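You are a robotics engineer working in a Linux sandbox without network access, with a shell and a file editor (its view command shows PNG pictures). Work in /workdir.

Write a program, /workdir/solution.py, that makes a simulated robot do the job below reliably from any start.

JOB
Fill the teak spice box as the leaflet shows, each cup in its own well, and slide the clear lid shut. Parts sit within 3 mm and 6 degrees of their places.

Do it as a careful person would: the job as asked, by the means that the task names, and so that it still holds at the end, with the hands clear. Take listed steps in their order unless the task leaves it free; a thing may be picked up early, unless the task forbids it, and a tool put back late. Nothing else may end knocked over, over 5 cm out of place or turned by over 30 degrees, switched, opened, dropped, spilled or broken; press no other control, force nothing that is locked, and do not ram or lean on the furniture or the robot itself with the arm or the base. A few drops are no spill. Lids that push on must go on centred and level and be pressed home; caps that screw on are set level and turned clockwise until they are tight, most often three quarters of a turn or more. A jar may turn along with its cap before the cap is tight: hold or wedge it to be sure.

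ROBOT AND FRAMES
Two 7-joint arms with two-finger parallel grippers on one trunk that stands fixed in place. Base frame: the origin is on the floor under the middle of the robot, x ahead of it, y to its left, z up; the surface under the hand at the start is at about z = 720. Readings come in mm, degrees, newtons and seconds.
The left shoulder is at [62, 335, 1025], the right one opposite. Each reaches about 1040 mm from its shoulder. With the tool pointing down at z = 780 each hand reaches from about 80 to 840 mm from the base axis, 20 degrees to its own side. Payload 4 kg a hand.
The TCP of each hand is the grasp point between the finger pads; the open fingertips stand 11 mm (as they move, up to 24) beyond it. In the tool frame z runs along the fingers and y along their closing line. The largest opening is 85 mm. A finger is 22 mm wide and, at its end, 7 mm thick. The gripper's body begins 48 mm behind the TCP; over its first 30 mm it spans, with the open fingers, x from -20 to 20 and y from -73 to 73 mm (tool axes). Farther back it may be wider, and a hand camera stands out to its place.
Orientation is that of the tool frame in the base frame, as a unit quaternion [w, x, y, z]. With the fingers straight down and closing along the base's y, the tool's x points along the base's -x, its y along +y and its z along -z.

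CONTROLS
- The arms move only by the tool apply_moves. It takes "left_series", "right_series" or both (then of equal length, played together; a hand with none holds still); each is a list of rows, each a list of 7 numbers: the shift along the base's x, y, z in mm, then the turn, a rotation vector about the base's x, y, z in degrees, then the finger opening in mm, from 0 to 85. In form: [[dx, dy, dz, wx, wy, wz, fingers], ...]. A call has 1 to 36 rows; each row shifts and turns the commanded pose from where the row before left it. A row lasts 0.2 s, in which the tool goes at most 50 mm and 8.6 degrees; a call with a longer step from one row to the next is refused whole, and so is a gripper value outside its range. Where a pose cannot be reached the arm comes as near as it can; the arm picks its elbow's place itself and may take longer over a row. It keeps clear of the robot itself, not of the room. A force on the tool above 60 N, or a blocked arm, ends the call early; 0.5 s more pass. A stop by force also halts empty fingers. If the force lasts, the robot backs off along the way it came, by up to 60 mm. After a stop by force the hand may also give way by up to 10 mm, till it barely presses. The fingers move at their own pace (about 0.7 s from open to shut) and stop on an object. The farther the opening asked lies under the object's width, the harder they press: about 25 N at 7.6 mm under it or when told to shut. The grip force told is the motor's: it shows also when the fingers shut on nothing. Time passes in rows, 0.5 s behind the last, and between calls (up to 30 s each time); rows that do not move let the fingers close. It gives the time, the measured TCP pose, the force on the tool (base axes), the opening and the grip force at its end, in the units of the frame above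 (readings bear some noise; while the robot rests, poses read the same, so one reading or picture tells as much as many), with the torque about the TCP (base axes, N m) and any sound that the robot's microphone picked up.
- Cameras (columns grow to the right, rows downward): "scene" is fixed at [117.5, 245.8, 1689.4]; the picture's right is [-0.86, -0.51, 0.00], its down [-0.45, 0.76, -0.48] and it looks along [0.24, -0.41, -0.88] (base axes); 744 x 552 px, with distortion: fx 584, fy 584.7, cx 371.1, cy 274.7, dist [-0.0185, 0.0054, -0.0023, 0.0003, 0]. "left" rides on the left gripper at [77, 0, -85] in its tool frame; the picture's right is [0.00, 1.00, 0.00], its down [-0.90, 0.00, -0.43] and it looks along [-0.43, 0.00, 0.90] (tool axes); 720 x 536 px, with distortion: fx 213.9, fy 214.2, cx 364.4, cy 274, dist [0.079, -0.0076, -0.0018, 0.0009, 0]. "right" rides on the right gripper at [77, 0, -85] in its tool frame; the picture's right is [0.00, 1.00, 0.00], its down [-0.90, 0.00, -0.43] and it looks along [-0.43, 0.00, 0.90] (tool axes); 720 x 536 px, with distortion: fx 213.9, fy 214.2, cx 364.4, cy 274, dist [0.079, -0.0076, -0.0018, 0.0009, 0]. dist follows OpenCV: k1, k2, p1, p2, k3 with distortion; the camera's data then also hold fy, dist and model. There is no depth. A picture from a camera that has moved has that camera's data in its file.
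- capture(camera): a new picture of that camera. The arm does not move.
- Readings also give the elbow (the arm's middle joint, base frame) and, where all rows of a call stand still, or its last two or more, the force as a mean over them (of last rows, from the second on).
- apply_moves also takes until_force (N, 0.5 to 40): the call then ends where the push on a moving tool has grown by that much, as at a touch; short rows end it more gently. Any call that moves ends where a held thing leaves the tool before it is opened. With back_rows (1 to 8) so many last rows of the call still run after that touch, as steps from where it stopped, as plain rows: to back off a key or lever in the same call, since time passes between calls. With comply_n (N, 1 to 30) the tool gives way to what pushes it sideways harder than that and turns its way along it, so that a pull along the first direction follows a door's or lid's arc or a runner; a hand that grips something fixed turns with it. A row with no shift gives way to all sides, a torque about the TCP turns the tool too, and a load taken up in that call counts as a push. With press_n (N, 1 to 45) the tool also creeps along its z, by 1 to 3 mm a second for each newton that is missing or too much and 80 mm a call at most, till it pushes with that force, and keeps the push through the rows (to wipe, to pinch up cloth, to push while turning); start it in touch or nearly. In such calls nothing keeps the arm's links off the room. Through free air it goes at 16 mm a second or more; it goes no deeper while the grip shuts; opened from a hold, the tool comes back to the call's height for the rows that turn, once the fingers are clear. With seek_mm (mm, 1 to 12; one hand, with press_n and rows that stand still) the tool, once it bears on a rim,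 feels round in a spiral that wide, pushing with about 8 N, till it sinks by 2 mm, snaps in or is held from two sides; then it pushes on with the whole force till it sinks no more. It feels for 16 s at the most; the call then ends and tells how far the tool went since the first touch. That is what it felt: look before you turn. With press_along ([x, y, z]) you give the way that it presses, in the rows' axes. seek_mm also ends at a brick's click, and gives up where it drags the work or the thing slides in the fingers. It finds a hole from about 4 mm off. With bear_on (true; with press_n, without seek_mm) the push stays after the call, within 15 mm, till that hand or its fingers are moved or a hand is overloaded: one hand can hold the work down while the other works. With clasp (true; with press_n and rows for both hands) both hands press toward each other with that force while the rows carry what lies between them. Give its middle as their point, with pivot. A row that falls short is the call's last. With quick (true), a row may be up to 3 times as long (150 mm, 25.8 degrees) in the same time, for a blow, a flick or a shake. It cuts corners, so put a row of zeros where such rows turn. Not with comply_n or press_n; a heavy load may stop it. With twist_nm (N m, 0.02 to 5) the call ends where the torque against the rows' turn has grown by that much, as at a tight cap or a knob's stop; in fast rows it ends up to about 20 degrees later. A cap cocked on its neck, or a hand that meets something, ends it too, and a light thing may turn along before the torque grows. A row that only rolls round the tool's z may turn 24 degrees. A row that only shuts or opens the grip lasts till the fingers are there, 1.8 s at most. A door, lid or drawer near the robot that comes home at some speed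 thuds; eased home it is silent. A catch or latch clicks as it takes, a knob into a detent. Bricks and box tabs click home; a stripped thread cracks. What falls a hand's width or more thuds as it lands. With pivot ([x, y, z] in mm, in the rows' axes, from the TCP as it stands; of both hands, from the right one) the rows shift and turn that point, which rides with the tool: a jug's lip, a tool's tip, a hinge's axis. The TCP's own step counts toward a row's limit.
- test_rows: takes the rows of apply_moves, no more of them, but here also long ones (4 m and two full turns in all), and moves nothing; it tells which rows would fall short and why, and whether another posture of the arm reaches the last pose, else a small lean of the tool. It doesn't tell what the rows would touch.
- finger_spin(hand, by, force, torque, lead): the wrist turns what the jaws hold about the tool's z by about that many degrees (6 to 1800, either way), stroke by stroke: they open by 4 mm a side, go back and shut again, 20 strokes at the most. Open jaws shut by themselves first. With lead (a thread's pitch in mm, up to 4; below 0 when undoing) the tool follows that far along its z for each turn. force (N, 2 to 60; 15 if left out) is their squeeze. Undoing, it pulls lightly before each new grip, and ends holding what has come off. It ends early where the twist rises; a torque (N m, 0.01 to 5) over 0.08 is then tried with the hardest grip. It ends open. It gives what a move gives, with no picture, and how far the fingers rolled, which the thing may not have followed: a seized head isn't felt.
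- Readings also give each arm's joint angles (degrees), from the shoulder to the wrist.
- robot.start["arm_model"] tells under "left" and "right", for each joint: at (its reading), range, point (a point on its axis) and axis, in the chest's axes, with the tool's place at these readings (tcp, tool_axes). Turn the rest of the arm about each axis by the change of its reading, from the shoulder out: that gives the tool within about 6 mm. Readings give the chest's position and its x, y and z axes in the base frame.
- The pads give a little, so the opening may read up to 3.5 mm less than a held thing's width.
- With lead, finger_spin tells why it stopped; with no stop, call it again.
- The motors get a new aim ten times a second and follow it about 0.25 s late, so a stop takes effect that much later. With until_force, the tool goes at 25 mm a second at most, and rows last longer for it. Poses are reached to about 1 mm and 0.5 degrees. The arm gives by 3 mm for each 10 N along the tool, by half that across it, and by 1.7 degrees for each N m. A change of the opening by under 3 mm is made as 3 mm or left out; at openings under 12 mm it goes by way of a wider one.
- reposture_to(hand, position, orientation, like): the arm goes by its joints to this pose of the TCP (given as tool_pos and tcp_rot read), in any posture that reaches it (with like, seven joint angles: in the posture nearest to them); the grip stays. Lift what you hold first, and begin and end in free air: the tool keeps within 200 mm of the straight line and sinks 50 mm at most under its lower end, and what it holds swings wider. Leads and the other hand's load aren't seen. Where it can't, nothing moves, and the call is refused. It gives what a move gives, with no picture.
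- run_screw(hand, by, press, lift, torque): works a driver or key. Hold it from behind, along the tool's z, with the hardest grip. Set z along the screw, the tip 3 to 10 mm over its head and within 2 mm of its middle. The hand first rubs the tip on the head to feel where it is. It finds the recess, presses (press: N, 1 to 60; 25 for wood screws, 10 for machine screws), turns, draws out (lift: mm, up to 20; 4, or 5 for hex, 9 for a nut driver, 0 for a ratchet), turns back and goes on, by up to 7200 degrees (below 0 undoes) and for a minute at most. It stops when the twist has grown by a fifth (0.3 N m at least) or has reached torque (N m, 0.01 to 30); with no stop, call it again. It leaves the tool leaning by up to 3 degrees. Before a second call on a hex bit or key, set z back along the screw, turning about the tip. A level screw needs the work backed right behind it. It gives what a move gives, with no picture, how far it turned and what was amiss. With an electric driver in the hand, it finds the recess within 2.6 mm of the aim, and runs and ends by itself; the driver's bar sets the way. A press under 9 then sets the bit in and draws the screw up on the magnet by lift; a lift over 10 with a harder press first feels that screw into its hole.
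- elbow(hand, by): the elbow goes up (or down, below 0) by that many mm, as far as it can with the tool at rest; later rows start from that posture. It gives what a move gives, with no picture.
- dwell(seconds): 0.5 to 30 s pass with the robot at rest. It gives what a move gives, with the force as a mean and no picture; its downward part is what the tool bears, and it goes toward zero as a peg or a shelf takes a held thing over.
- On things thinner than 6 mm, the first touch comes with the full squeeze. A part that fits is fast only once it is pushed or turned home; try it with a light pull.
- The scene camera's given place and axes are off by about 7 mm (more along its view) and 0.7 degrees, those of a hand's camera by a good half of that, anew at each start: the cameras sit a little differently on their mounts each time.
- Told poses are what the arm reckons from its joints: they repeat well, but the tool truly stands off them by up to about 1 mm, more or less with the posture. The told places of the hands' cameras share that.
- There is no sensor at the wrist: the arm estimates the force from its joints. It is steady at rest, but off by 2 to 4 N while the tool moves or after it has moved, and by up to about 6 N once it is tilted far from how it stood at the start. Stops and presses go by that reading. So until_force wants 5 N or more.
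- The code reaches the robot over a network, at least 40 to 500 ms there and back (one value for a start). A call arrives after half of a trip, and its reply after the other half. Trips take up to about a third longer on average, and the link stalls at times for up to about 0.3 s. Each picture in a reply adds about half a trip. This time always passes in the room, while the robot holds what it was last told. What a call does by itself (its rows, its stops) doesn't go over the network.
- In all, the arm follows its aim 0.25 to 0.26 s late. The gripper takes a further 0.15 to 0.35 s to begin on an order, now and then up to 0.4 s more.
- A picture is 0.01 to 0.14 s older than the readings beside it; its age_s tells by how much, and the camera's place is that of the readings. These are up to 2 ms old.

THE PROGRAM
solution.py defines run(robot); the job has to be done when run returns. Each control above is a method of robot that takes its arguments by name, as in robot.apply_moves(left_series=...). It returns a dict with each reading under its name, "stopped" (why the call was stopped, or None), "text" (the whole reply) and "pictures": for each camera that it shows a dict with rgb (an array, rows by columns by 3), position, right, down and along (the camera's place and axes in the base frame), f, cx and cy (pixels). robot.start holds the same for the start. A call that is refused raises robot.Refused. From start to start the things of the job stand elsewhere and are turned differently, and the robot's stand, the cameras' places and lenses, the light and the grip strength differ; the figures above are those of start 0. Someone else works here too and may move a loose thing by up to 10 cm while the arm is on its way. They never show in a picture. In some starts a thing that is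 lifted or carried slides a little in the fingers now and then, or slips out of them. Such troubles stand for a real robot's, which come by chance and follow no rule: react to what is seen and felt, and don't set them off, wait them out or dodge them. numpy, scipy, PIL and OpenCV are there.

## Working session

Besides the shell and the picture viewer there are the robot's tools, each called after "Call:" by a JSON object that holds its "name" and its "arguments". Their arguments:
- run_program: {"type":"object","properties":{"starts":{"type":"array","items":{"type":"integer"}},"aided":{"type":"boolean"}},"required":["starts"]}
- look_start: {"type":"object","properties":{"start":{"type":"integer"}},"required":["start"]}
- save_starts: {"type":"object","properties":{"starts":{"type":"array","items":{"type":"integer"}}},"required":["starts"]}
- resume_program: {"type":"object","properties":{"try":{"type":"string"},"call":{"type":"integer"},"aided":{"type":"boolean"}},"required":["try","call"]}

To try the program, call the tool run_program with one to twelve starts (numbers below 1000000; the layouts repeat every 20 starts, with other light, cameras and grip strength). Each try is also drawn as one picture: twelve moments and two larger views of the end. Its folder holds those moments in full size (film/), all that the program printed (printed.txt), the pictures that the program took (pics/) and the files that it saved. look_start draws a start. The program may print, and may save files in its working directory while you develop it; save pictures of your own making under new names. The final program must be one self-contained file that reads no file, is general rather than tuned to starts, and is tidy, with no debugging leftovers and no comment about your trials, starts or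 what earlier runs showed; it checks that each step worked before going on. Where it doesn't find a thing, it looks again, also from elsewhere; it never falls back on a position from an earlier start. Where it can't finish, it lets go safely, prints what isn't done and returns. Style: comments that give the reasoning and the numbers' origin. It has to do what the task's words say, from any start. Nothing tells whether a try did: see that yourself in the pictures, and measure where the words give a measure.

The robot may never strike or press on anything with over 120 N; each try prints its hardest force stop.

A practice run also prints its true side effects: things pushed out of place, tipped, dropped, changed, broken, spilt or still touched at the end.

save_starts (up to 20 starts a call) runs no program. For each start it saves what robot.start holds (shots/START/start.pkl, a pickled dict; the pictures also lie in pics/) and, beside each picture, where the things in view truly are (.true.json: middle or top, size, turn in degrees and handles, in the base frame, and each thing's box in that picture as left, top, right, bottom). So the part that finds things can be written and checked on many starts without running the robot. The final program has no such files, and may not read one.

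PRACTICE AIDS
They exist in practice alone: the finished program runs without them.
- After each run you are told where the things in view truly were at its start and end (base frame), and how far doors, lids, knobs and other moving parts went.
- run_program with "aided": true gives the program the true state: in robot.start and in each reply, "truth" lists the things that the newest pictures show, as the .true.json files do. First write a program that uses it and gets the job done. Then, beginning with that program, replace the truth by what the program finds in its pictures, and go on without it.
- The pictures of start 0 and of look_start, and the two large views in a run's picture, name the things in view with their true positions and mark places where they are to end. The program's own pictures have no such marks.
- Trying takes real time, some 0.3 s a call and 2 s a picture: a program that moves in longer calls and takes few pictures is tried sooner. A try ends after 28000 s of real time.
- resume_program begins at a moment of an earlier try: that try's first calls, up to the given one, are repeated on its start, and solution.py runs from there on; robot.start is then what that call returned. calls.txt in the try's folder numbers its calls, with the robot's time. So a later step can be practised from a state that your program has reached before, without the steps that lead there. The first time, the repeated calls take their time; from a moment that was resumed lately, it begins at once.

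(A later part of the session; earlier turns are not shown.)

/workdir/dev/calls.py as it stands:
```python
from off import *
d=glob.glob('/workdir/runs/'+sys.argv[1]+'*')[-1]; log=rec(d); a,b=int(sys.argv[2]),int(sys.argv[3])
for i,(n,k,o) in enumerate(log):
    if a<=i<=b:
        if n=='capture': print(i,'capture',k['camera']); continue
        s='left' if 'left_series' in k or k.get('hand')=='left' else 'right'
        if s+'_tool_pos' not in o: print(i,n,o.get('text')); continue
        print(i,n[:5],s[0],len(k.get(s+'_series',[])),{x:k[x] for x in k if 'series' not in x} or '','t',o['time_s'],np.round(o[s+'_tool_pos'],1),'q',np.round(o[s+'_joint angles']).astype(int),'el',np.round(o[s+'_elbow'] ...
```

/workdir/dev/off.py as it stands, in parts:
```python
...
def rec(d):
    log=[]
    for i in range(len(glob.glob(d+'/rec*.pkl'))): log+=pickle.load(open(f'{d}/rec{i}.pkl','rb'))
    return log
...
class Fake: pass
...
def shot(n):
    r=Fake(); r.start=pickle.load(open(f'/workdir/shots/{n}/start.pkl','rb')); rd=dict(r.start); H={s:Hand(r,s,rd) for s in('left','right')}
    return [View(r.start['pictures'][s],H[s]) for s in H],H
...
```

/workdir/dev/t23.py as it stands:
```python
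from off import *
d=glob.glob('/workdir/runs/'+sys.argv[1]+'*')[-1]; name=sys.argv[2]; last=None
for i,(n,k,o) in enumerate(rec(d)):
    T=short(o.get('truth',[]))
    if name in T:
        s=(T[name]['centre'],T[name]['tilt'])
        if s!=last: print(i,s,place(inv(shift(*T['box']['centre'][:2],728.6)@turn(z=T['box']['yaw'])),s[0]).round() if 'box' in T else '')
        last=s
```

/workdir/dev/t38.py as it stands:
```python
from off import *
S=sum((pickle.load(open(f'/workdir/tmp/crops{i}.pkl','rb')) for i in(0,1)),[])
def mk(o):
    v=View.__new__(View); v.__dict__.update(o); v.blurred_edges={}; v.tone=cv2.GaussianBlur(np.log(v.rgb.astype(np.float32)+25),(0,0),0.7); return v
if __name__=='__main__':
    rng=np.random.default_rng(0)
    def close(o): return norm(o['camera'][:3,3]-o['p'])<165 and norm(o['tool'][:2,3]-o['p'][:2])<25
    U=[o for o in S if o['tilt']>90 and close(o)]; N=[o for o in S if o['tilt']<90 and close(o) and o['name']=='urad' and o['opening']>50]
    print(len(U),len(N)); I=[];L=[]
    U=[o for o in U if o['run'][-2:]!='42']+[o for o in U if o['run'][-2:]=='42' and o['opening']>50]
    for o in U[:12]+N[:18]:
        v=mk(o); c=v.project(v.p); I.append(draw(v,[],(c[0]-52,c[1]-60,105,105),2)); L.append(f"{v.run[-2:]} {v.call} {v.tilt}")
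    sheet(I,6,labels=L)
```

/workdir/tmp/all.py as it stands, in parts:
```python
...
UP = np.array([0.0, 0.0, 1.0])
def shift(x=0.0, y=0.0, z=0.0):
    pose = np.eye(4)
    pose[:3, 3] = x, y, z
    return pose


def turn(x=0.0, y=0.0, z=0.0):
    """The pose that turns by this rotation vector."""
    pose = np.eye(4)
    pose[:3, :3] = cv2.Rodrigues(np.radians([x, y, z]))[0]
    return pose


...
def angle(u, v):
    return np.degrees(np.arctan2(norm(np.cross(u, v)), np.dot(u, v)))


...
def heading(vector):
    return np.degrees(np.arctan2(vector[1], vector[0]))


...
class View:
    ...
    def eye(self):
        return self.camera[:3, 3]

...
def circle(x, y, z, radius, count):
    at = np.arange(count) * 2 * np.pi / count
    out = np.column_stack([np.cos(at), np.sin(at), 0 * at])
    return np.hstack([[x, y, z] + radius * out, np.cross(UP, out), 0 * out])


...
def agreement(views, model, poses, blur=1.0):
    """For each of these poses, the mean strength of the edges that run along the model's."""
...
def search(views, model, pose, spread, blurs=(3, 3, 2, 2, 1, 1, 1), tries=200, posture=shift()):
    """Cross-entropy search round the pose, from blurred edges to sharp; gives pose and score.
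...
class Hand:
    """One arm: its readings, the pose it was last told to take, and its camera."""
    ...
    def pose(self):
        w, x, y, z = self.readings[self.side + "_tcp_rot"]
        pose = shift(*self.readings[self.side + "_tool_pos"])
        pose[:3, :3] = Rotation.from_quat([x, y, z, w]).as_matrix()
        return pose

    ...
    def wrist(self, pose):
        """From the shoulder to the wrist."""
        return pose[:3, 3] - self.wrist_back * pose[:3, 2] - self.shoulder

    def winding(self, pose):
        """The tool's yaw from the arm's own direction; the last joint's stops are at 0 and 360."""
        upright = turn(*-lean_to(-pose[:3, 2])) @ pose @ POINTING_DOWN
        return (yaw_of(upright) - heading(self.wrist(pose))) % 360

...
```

View /workdir/tmp/v.png

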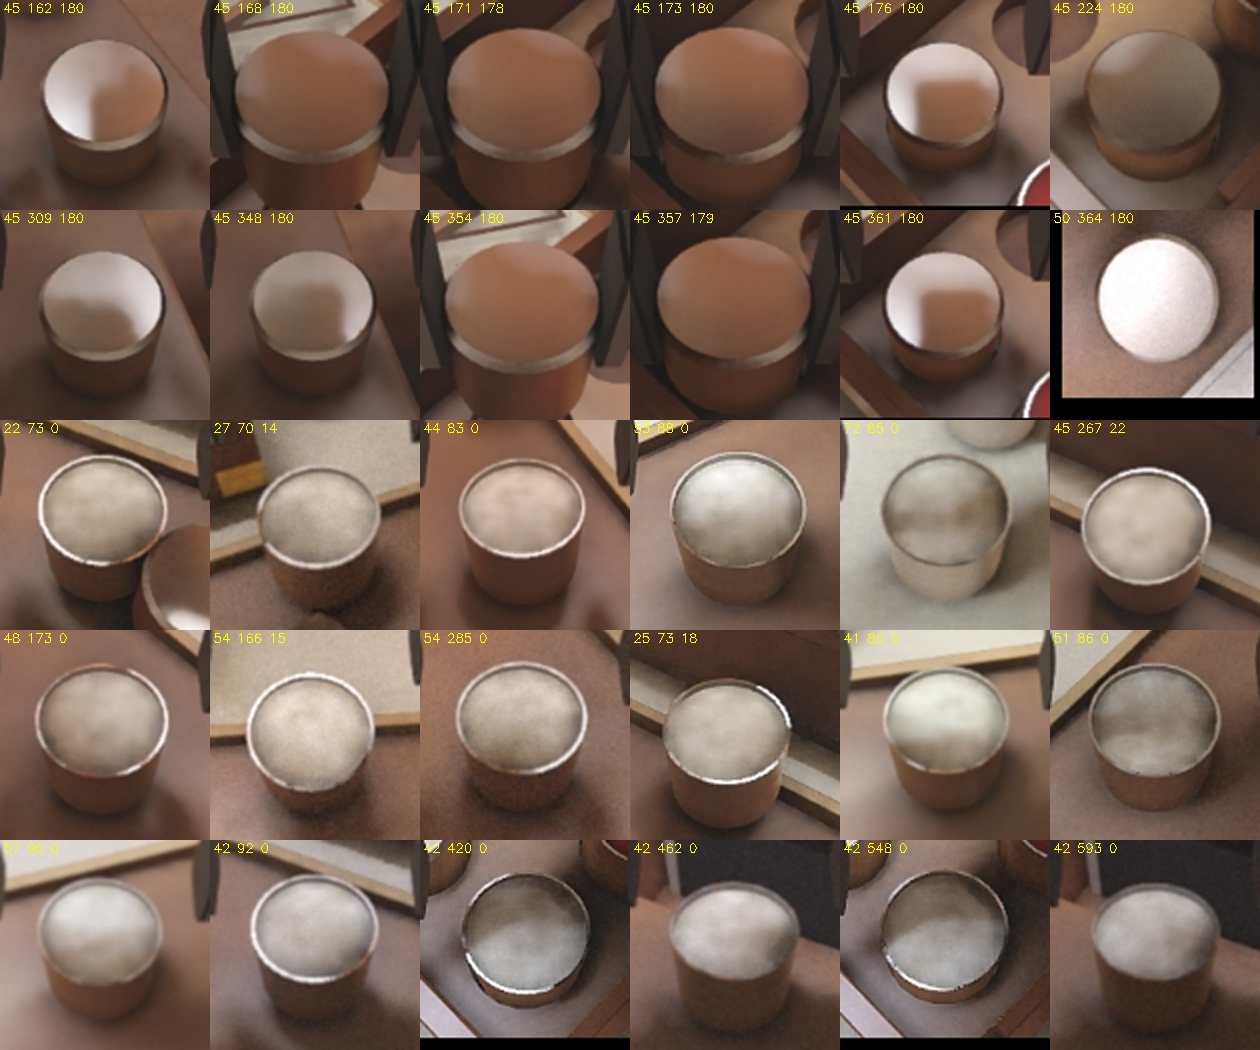

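```bash
cd /workdir/dev; cat > t39.py <<'E'
from t38 import *
import collections
def arc(eye,r,z,sense,n=48,w=.5):
    c=circle(0,0,z,r,n); return c[sense*(c[:,:2]@eye[:2])>w*r*norm(eye[:2])]
def mouth(eye): return np.vstack([circle(0,0,0,21.5,32),arc(eye,20.7,-3,-1)])
def under(eye): return np.vstack([circle(0,0,0,20.4,32),arc(eye,22,-3,1)])
G=collections.defaultdict(list)
for o in S:
    if (o['tilt']<5 and o['name']=='urad') or o['tilt']>175:
        if o['opening']>80: G[o['run'],o['name'],o['tilt']>90,tuple(o['p']),o['call']//45].append(o)
R=[]
for k,os_ in G.items():
    V=[mk(o) for o in os_]; V=[v for v in V if angle(UP,v.eye-v.p)>22]
    if len(V)<2: continue
    f=[]
    for v in V:
        cup=shift(*v.p); sc=[]
        for m in(mouth,under):
            c=search([v],m,cup,(1.5,1.5,1,0,0,0),(2,1,0,0),60)[0]; sc.append(agreement([v],m,c[None],0)[0])
        e=v.eye-v.p; mass=[sum(max(agreement([v],arc(e,r,0,s,w=.7),cup[None],0)[0],0) for r in np.arange(14,29,.5))/2 for s in(-1,1)]
        f.append([sc[0]-sc[1],mass[0]-mass[1]])
    R.append((k[2],*np.mean(f,0),k[0],k[1],len(V),k[3][2]))
for u in(False,True):
    A=np.array([r[1:3] for r in R if r[0]==u]); print(u,len(A)); print(np.sort(A[:,0]).round(3)*100); print(np.sort(A[:,1]).round(1))
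E
time python3 t39.py
```

```text
False 65
[-1.1  0.7  0.9  0.9  1.4  1.6  1.8  1.9  2.   2.   2.   2.1  2.5  2.8  3.   3.1  3.1  3.5  3.5  3.7  3.8  4.2  4.3  4.4  4.8  4.9  5.2  5.4  5.5  5.5  6.   6.2  6.3
  6.3  6.4  6.5  6.9  6.9  7.   7.1  7.3  8.   8.   8.   8.1  8.1  8.1  8.2  8.4  8.4  8.5  8.5  8.6  8.7  8.9  9.3  9.3  9.8 10.7 12.5 13.3 14.4 14.7 15.6 16.2]
[-1.4 -0.9 -0.8 -0.7 -0.4 -0.4 -0.3 -0.3 -0.1  0.1  0.3  0.3  0.3  0.4  0.4  0.4  0.4  0.5  0.5  0.7  0.7  0.7  0.8  0.8  0.9  0.9  0.9  0.9  1.2  1.2  1.2  1.3  1.3
  1.3  1.3  1.4  1.4  1.4  1.4  1.4  1.4  1.5  1.5  1.5  1.5  1.5  1.6  1.7  1.7  1.7  1.8  1.9  1.9  1.9  1.9  1.9  2.   2.1  2.2  2.4  2.4  2.8  2.9  2.9  3.2]
True 30
[-12.8  -9.7  -9.2  -9.1  -8.1  -7.9  -7.6  -7.4  -6.9  -6.9  -6.5  -6.4  -6.3  -6.2  -5.9  -5.8  -5.5  -5.5  -5.   -5.   -4.9  -4.9  -4.5  -4.1  -3.8  -3.4  -3.2  -2.8
  -0.    0.1]
[-5.8 -2.6 -2.2 -2.  -1.8 -1.8 -1.7 -1.6 -1.6 -1.6 -1.3 -1.3 -1.3 -1.3 -1.2 -1.2 -1.2 -1.2 -1.1 -1.1 -1.  -1.  -1.  -0.9 -0.9 -0.9 -0.8 -0.6 -0.5 -0.4]
real	0m7.471s
user	0m7.558s
sys	0m0.103s
```

```bash
cd /workdir/dev; cat > t39.py <<'E'
from t38 import *
import collections
def arc(eye,r,z,sense,n=48,w=.5):
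    c=circle(0,0,z,r,n); return c[sense*(c[:,:2]@eye[:2])>w*r*norm(eye[:2])]
G=collections.defaultdict(list)
for o in S:
    if (o['tilt']<5) or o['tilt']>175:
        if o['opening']>80: G[o['run'],o['name'],o['tilt']>90,tuple(o['p']),o['call']//45].append(o)
K=[]
for k,os_ in G.items():
    V=[mk(o) for o in os_]; V=[v for v in V if 22<angle(UP,v.eye-v.p)<55]
    if len(V)>=2: K.append((k,V))
K=[x for i,x in enumerate(K) if x[0][2] or x[0][1]=='urad' or i%2]
def scores(m):
    return np.array([np.mean([agreement([v],m,search([v],m,shift(*v.p),(1.5,1.5,1,0,0,0),(2,1,0,0),60)[0][None],0)[0] for v in V]) for k,V in K])
u=np.array([k[2] for k,V in K]); nm=np.array([k[1] for k,V in K])
M={}
for w in(0,.5):
  for a,b,z in((21.5,20.7,-3),(22,20.7,-3),(21.5,20.7,-4),(22,20.3,-4)):
    M['m',w,a,b,z]=scores(lambda e:np.vstack([arc(e,21,0,1,32,0),arc(e,a,0,-1,32,0),arc(e,b,z,-1,48,w)]))
  for a,z in((20.4,-3),(20.7,-3),(20.4,-4),(20,-3),(20.7,-4)):
    M['u',w,a,z]=scores(lambda e:np.vstack([circle(0,0,0,a,32),arc(e,22,z,1,48,w)]))
R=[]
for a in M:
    for b in M:
        if a[0]=='m' and b[0]=='u' and a[1]==b[1]:
            f=M[a]-M[b]; R.append((round((f[~u].mean()-f[u].mean())/(f[~u].std()+f[u].std()),2),a,b,(100*np.sort(f[u])[-4:]).round(1),{n:(100*np.sort(f[~u&(nm==n)])[:3]).round(1).tolist() for n in('urad','mustard','cumin','coriander')}))
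for r in sorted(R,key=lambda r:-r[0])[:8]: print(*r)
E
time python3 t39.py
```

```text
1.76 ('m', 0.5, 22, 20.3, -4) ('u', 0.5, 20, -3) [-9.2 -8.8 -5.8 -4.9] {'urad': [-4.4, -4.3, -2.7], 'mustard': [-10.7, -8.7, -8.1], 'cumin': [-4.7, -4.5, -4.5], 'coriander': [-2.9, -2.9, -0.3]}
1.74 ('m', 0.5, 22, 20.3, -4) ('u', 0.5, 20.4, -4) [-8.2 -8.1 -5.4 -4.7] {'urad': [-2.8, -1.3, -1.1], 'mustard': [-9.6, -8.1, -7.7], 'cumin': [-4.2, -3.8, -3.8], 'coriander': [-3.8, -2.9, -1.0]}
1.67 ('m', 0.5, 22, 20.3, -4) ('u', 0.5, 20.4, -3) [-9.4 -8.8 -6.6 -5.7] {'urad': [-5.7, -4.9, -4.2], 'mustard': [-10.1, -9.5, -9.3], 'cumin': [-6.5, -5.2, -4.8], 'coriander': [-3.5, -2.9, -1.9]}
1.67 ('m', 0.5, 22, 20.3, -4) ('u', 0.5, 20.7, -4) [-7.3 -7.2 -5.4 -5. ] {'urad': [-3.4, -1.6, -1.5], 'mustard': [-8.6, -8.0, -7.2], 'cumin': [-4.4, -3.2, -2.7], 'coriander': [-5.7, -2.9, -1.3]}
1.58 ('m', 0.5, 22, 20.3, -4) ('u', 0.5, 20.7, -3) [-8.6 -8.3 -6.6 -5.8] {'urad': [-6.2, -4.8, -4.7], 'mustard': [-9.3, -9.0, -8.9], 'cumin': [-7.8, -6.0, -5.3], 'coriander': [-4.0, -3.7, -3.4]}
1.52 ('m', 0.5, 22, 20.7, -3) ('u', 0.5, 20, -3) [-5.1 -4.9 -1.3  0. ] {'urad': [-1.2, -0.5, 1.4], 'mustard': [-9.6, -5.9, -5.7], 'cumin': [-3.5, -2.5, -1.4], 'coriander': [-0.1, 0.3, 1.3]}
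1.47 ('m', 0.5, 22, 20.7, -3) ('u', 0.5, 20.4, -4) [-3.9 -2.8 -0.9  0.2] {'urad': [0.4, 1.8, 2.0], 'mustard': [-8.5, -5.7, -5.2], 'cumin': [-2.7, -0.9, -0.7], 'coriander': [-2.4, -0.1, 0.9]}
1.45 ('m', 0.5, 21.5, 20.7, -4) ('u', 0.5, 20, -3) [-4.6 -4.3 -0.4  0.1] {'urad': [-1.4, -0.8, 1.0], 'mustard': [-8.6, -7.4, -6.8], 'cumin': [-4.5, -3.5, -3.3], 'coriander': [-0.5, 0.3, 0.5]}
real	0m48.308s
user	0m48.059s
sys	0m0.348s
```

```bash
cd /workdir/dev; cat > t40.py <<'E'
from off import *
V,H=shot(1); a=H['left'].robot.start['arm_model']['left']; print(np.array(a['range']).T); P=np.array(a['point']); print(norm(P[3]-P[1]),norm(P[5]-P[3]),H['left'].wrist_back,H['left'].roll_sense)
up,fo=norm(P[3]-P[1]),norm(P[5]-P[3])
def wr(h,pose):
    w=h.wrist(pose); d=norm(w)
    slope=angle(UP,w)+np.degrees(np.arccos(np.clip((fo**2+d*d-up**2)/(2*fo*d),-1,1)))
    fore=turn(z=heading(w))@turn(y=slope)
    return Rotation.from_matrix((inv(fore)@pose)[:3,:3]).as_euler('ZYZ',degrees=True)
for run in('014_start45','014_start50'):
  d=glob.glob('/workdir/runs/'+run)[0]; log=rec(d); r=Fake(); r.start=log[0][2]; rd=dict(r.start); H={s:Hand(r,s,rd) for s in('left','right')}
  for i,(n,k,o) in enumerate(log):
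    if n=='apply_moves':
        rd.update(o); h=H['left' if 'left_series' in k else 'right']
        if (angle(UP,-h.pose[:3,2])>25 and i%4==0) or i%110==5: print(i,h.side[0],round(angle(UP,-h.pose[:3,2])),np.round(o[h.side+'_joint angles'])[[2,4,5,6]],wr(h,h.pose).round(),round(h.winding(h.pose)-180))
E
python3 t40.py
```

```text
[[-175. -126. -175.    2. -175. -117. -175.]
 [ 175.  126.  175.  145.  175.  117.  175.]]
420.7485828853141 314.48136669761533 309.50027463638867 -1.0
115 r 0 [ 27. -10.  70.  18.] [ -0.  69. 172.] 8
225 l 1 [-10.   9.  66. -10.] [ -1.  67. 174.] 6
264 r 25 [  8. -15. 103.  14.] [  9. 104. 170.] 11
268 r 27 [ 10. -12. 103.  10.] [  4. 104. 173.] 7
272 r 25 [  9. -11. 104.  11.] [  4. 104. 172.] 8
416 l 45 [  26.   72.   26. -165.] [80. 46.  9.] 93
420 l 42 [  81.   92. -117. -175.] [-78.  43. 176.] 79
424 l 42 [  84.   96. -118. -175.] [-74.  44. 172.] 78
88 r 26 [-15. -27.  16.  29.] [ 43.  20. 137.] 4
115 l 0 [ 23.  -9.  72. -30.] [  0.  71. 141.] 39
132 l 32 [ 12.  36.  44. -63.] [ 44.  49. 111.] 37
140 l 34 [ 10.  36.  52. -63.] [ 42.  56. 112.] 41
176 l 30 [-17.  24.  93.  11.] [  10.   92. -162.] -20
180 l 60 [-26.  36. -51.  30.] [-136.   66.    7.] -47
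184 l 60 [-35.  36. -39.  20.] [-130.   55.   -6.] -47
225 l 0 [-12.  10.  69. -22.] [ -0.  69. 163.] 17
360 l 45 [-6. -6.  1. 12.] [ -71.    4. -106.] -4
368 l 45 [-8. -5. -9. 13.] [-161.    9.  -16.] -4
372 l 45 [-46. -60.   5. -29.] [-92.  45. 173.] 97
408 l 45 [-15.  58.  68.  24.] [  49.   60. -149.] -68
412 l 45 [-17.  56.  72.  29.] [  47.   64. -144.] -69
444 l 45 [-7. 49. 69. 36.] [  46.   67. -141.] -69
445 l 45 [-7. 50. 69. 36.] [  46.   67. -141.] -69
452 l 45 [-7. 50. 69. 35.] [  46.   66. -142.] -68
555 r 10 [ 22. -13.  47.  35.] [  6.  46. 153.] 23
568 l 62 [  23.   73.   48. -157.] [79. 64. 19.] 90
576 l 56 [  21.   71.   45. -151.] [76. 58. 25.] 88
665 l 0 [-12.  13.  50. -16.] [  0.  51. 173.] 7
704 l 45 [-17.  59.  69.  24.] [  49.   61. -148.] -69
```

```bash
cd /workdir/dev; python3 t23.py 014_start47 mustard | sed -n '4,40p' | tr '\n' ';' | cut -c1-1500; echo; python3 calls.py 014_start47 117 120 | cut -c1-200; python3 calls.py 014_start47 204 207 | cut -c1-200; python3 t23.py 014_start50 mustard | awk '$1>60&&$1<140' | tr '\n' ';' | cut -c1-900
```

```text
79 ([491.0, -68.0, 822.0], 0) [-41.  59.  93.];80 ([398.0, -93.0, 764.0], 114) [-24. -36.  35.];118 ([398.0, -91.0, 764.0], 114) [-26. -36.  35.];119 ([398.0, -88.0, 764.0], 113) [-29. -36.  35.];121 ([399.0, -90.0, 764.0], 112) [-27. -35.  35.];168 ([399.0, -90.0, 779.0], 112) [-27. -35.  50.];169 ([291.0, -142.0, 766.0], 97) [  15. -147.   37.];170 ([291.0, -142.0, 744.0], 97) [  15. -147.   15.];171 ([289.0, -145.0, 742.0], 90) [  18. -149.   13.];206 ([285.0, -83.0, 742.0], 90) [ -44. -148.   13.];

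117 apply r 2  t 280.5 [417.1 -87.7 816.8] q [ 18  62  -2  67 -20  94 150] el [ 416 -221 1220] F [-1.1  1.8  0.7] op 58.5 
118 apply r 8 {'until_force': 12.0} t 282.7 [416.3 -90.  782.5] q [ 18  66  -1  67 -21  92 152] el [ 426 -217 1200] F [-0.4  1.3  1.7] op 58.5 
119 apply r 1  t 284.4 [416.4 -90.  782.6] q [ 18  65  -1  67 -21  92 152] el [ 426 -217 1200] F [-0.2  1.4  1.8] op 52.9 
120 apply r 1  t 285.2 [416.4 -90.  782.6] q [ 18  65  -1  67 -21  92 152] el [ 426 -217 1200] F [-0.4  1.5  1.7] op 52.9 
204 apply l 2  t 497.3 [ 290.1 -153.6  858.1] q [ 64  65 -19  43  24 104  13] el [ 230   -9 1207] F [-1.6  0.3  1.6] op 58.5 
205 capture left
206 apply l 4  t 498.9 [ 290.8 -153.7  803.3] q [ 64  69 -18  44  23  99  10] el [ 239  -18 1179] F [-1.5 -0.2  0.8] op 58.5 
207 capture left
61 ([489.0, -144.0, 764.0], 113) [-38.  35.  35.];96 ([490.0, -147.0, 779.0], 113) [-35.  36.  50.];97 ([289.0, -141.0, 765.0], 93) [ -37. -165.   36.];98 ([291.0, -141.0, 766.0], 93) [ -37. -163.   37.];99 ([291.0, -140.0, 743.0], 92) [ -38. -163.   14.];100 ([291.0, -139.0, 742.0], 90) [ -39. -163.   13.];
```

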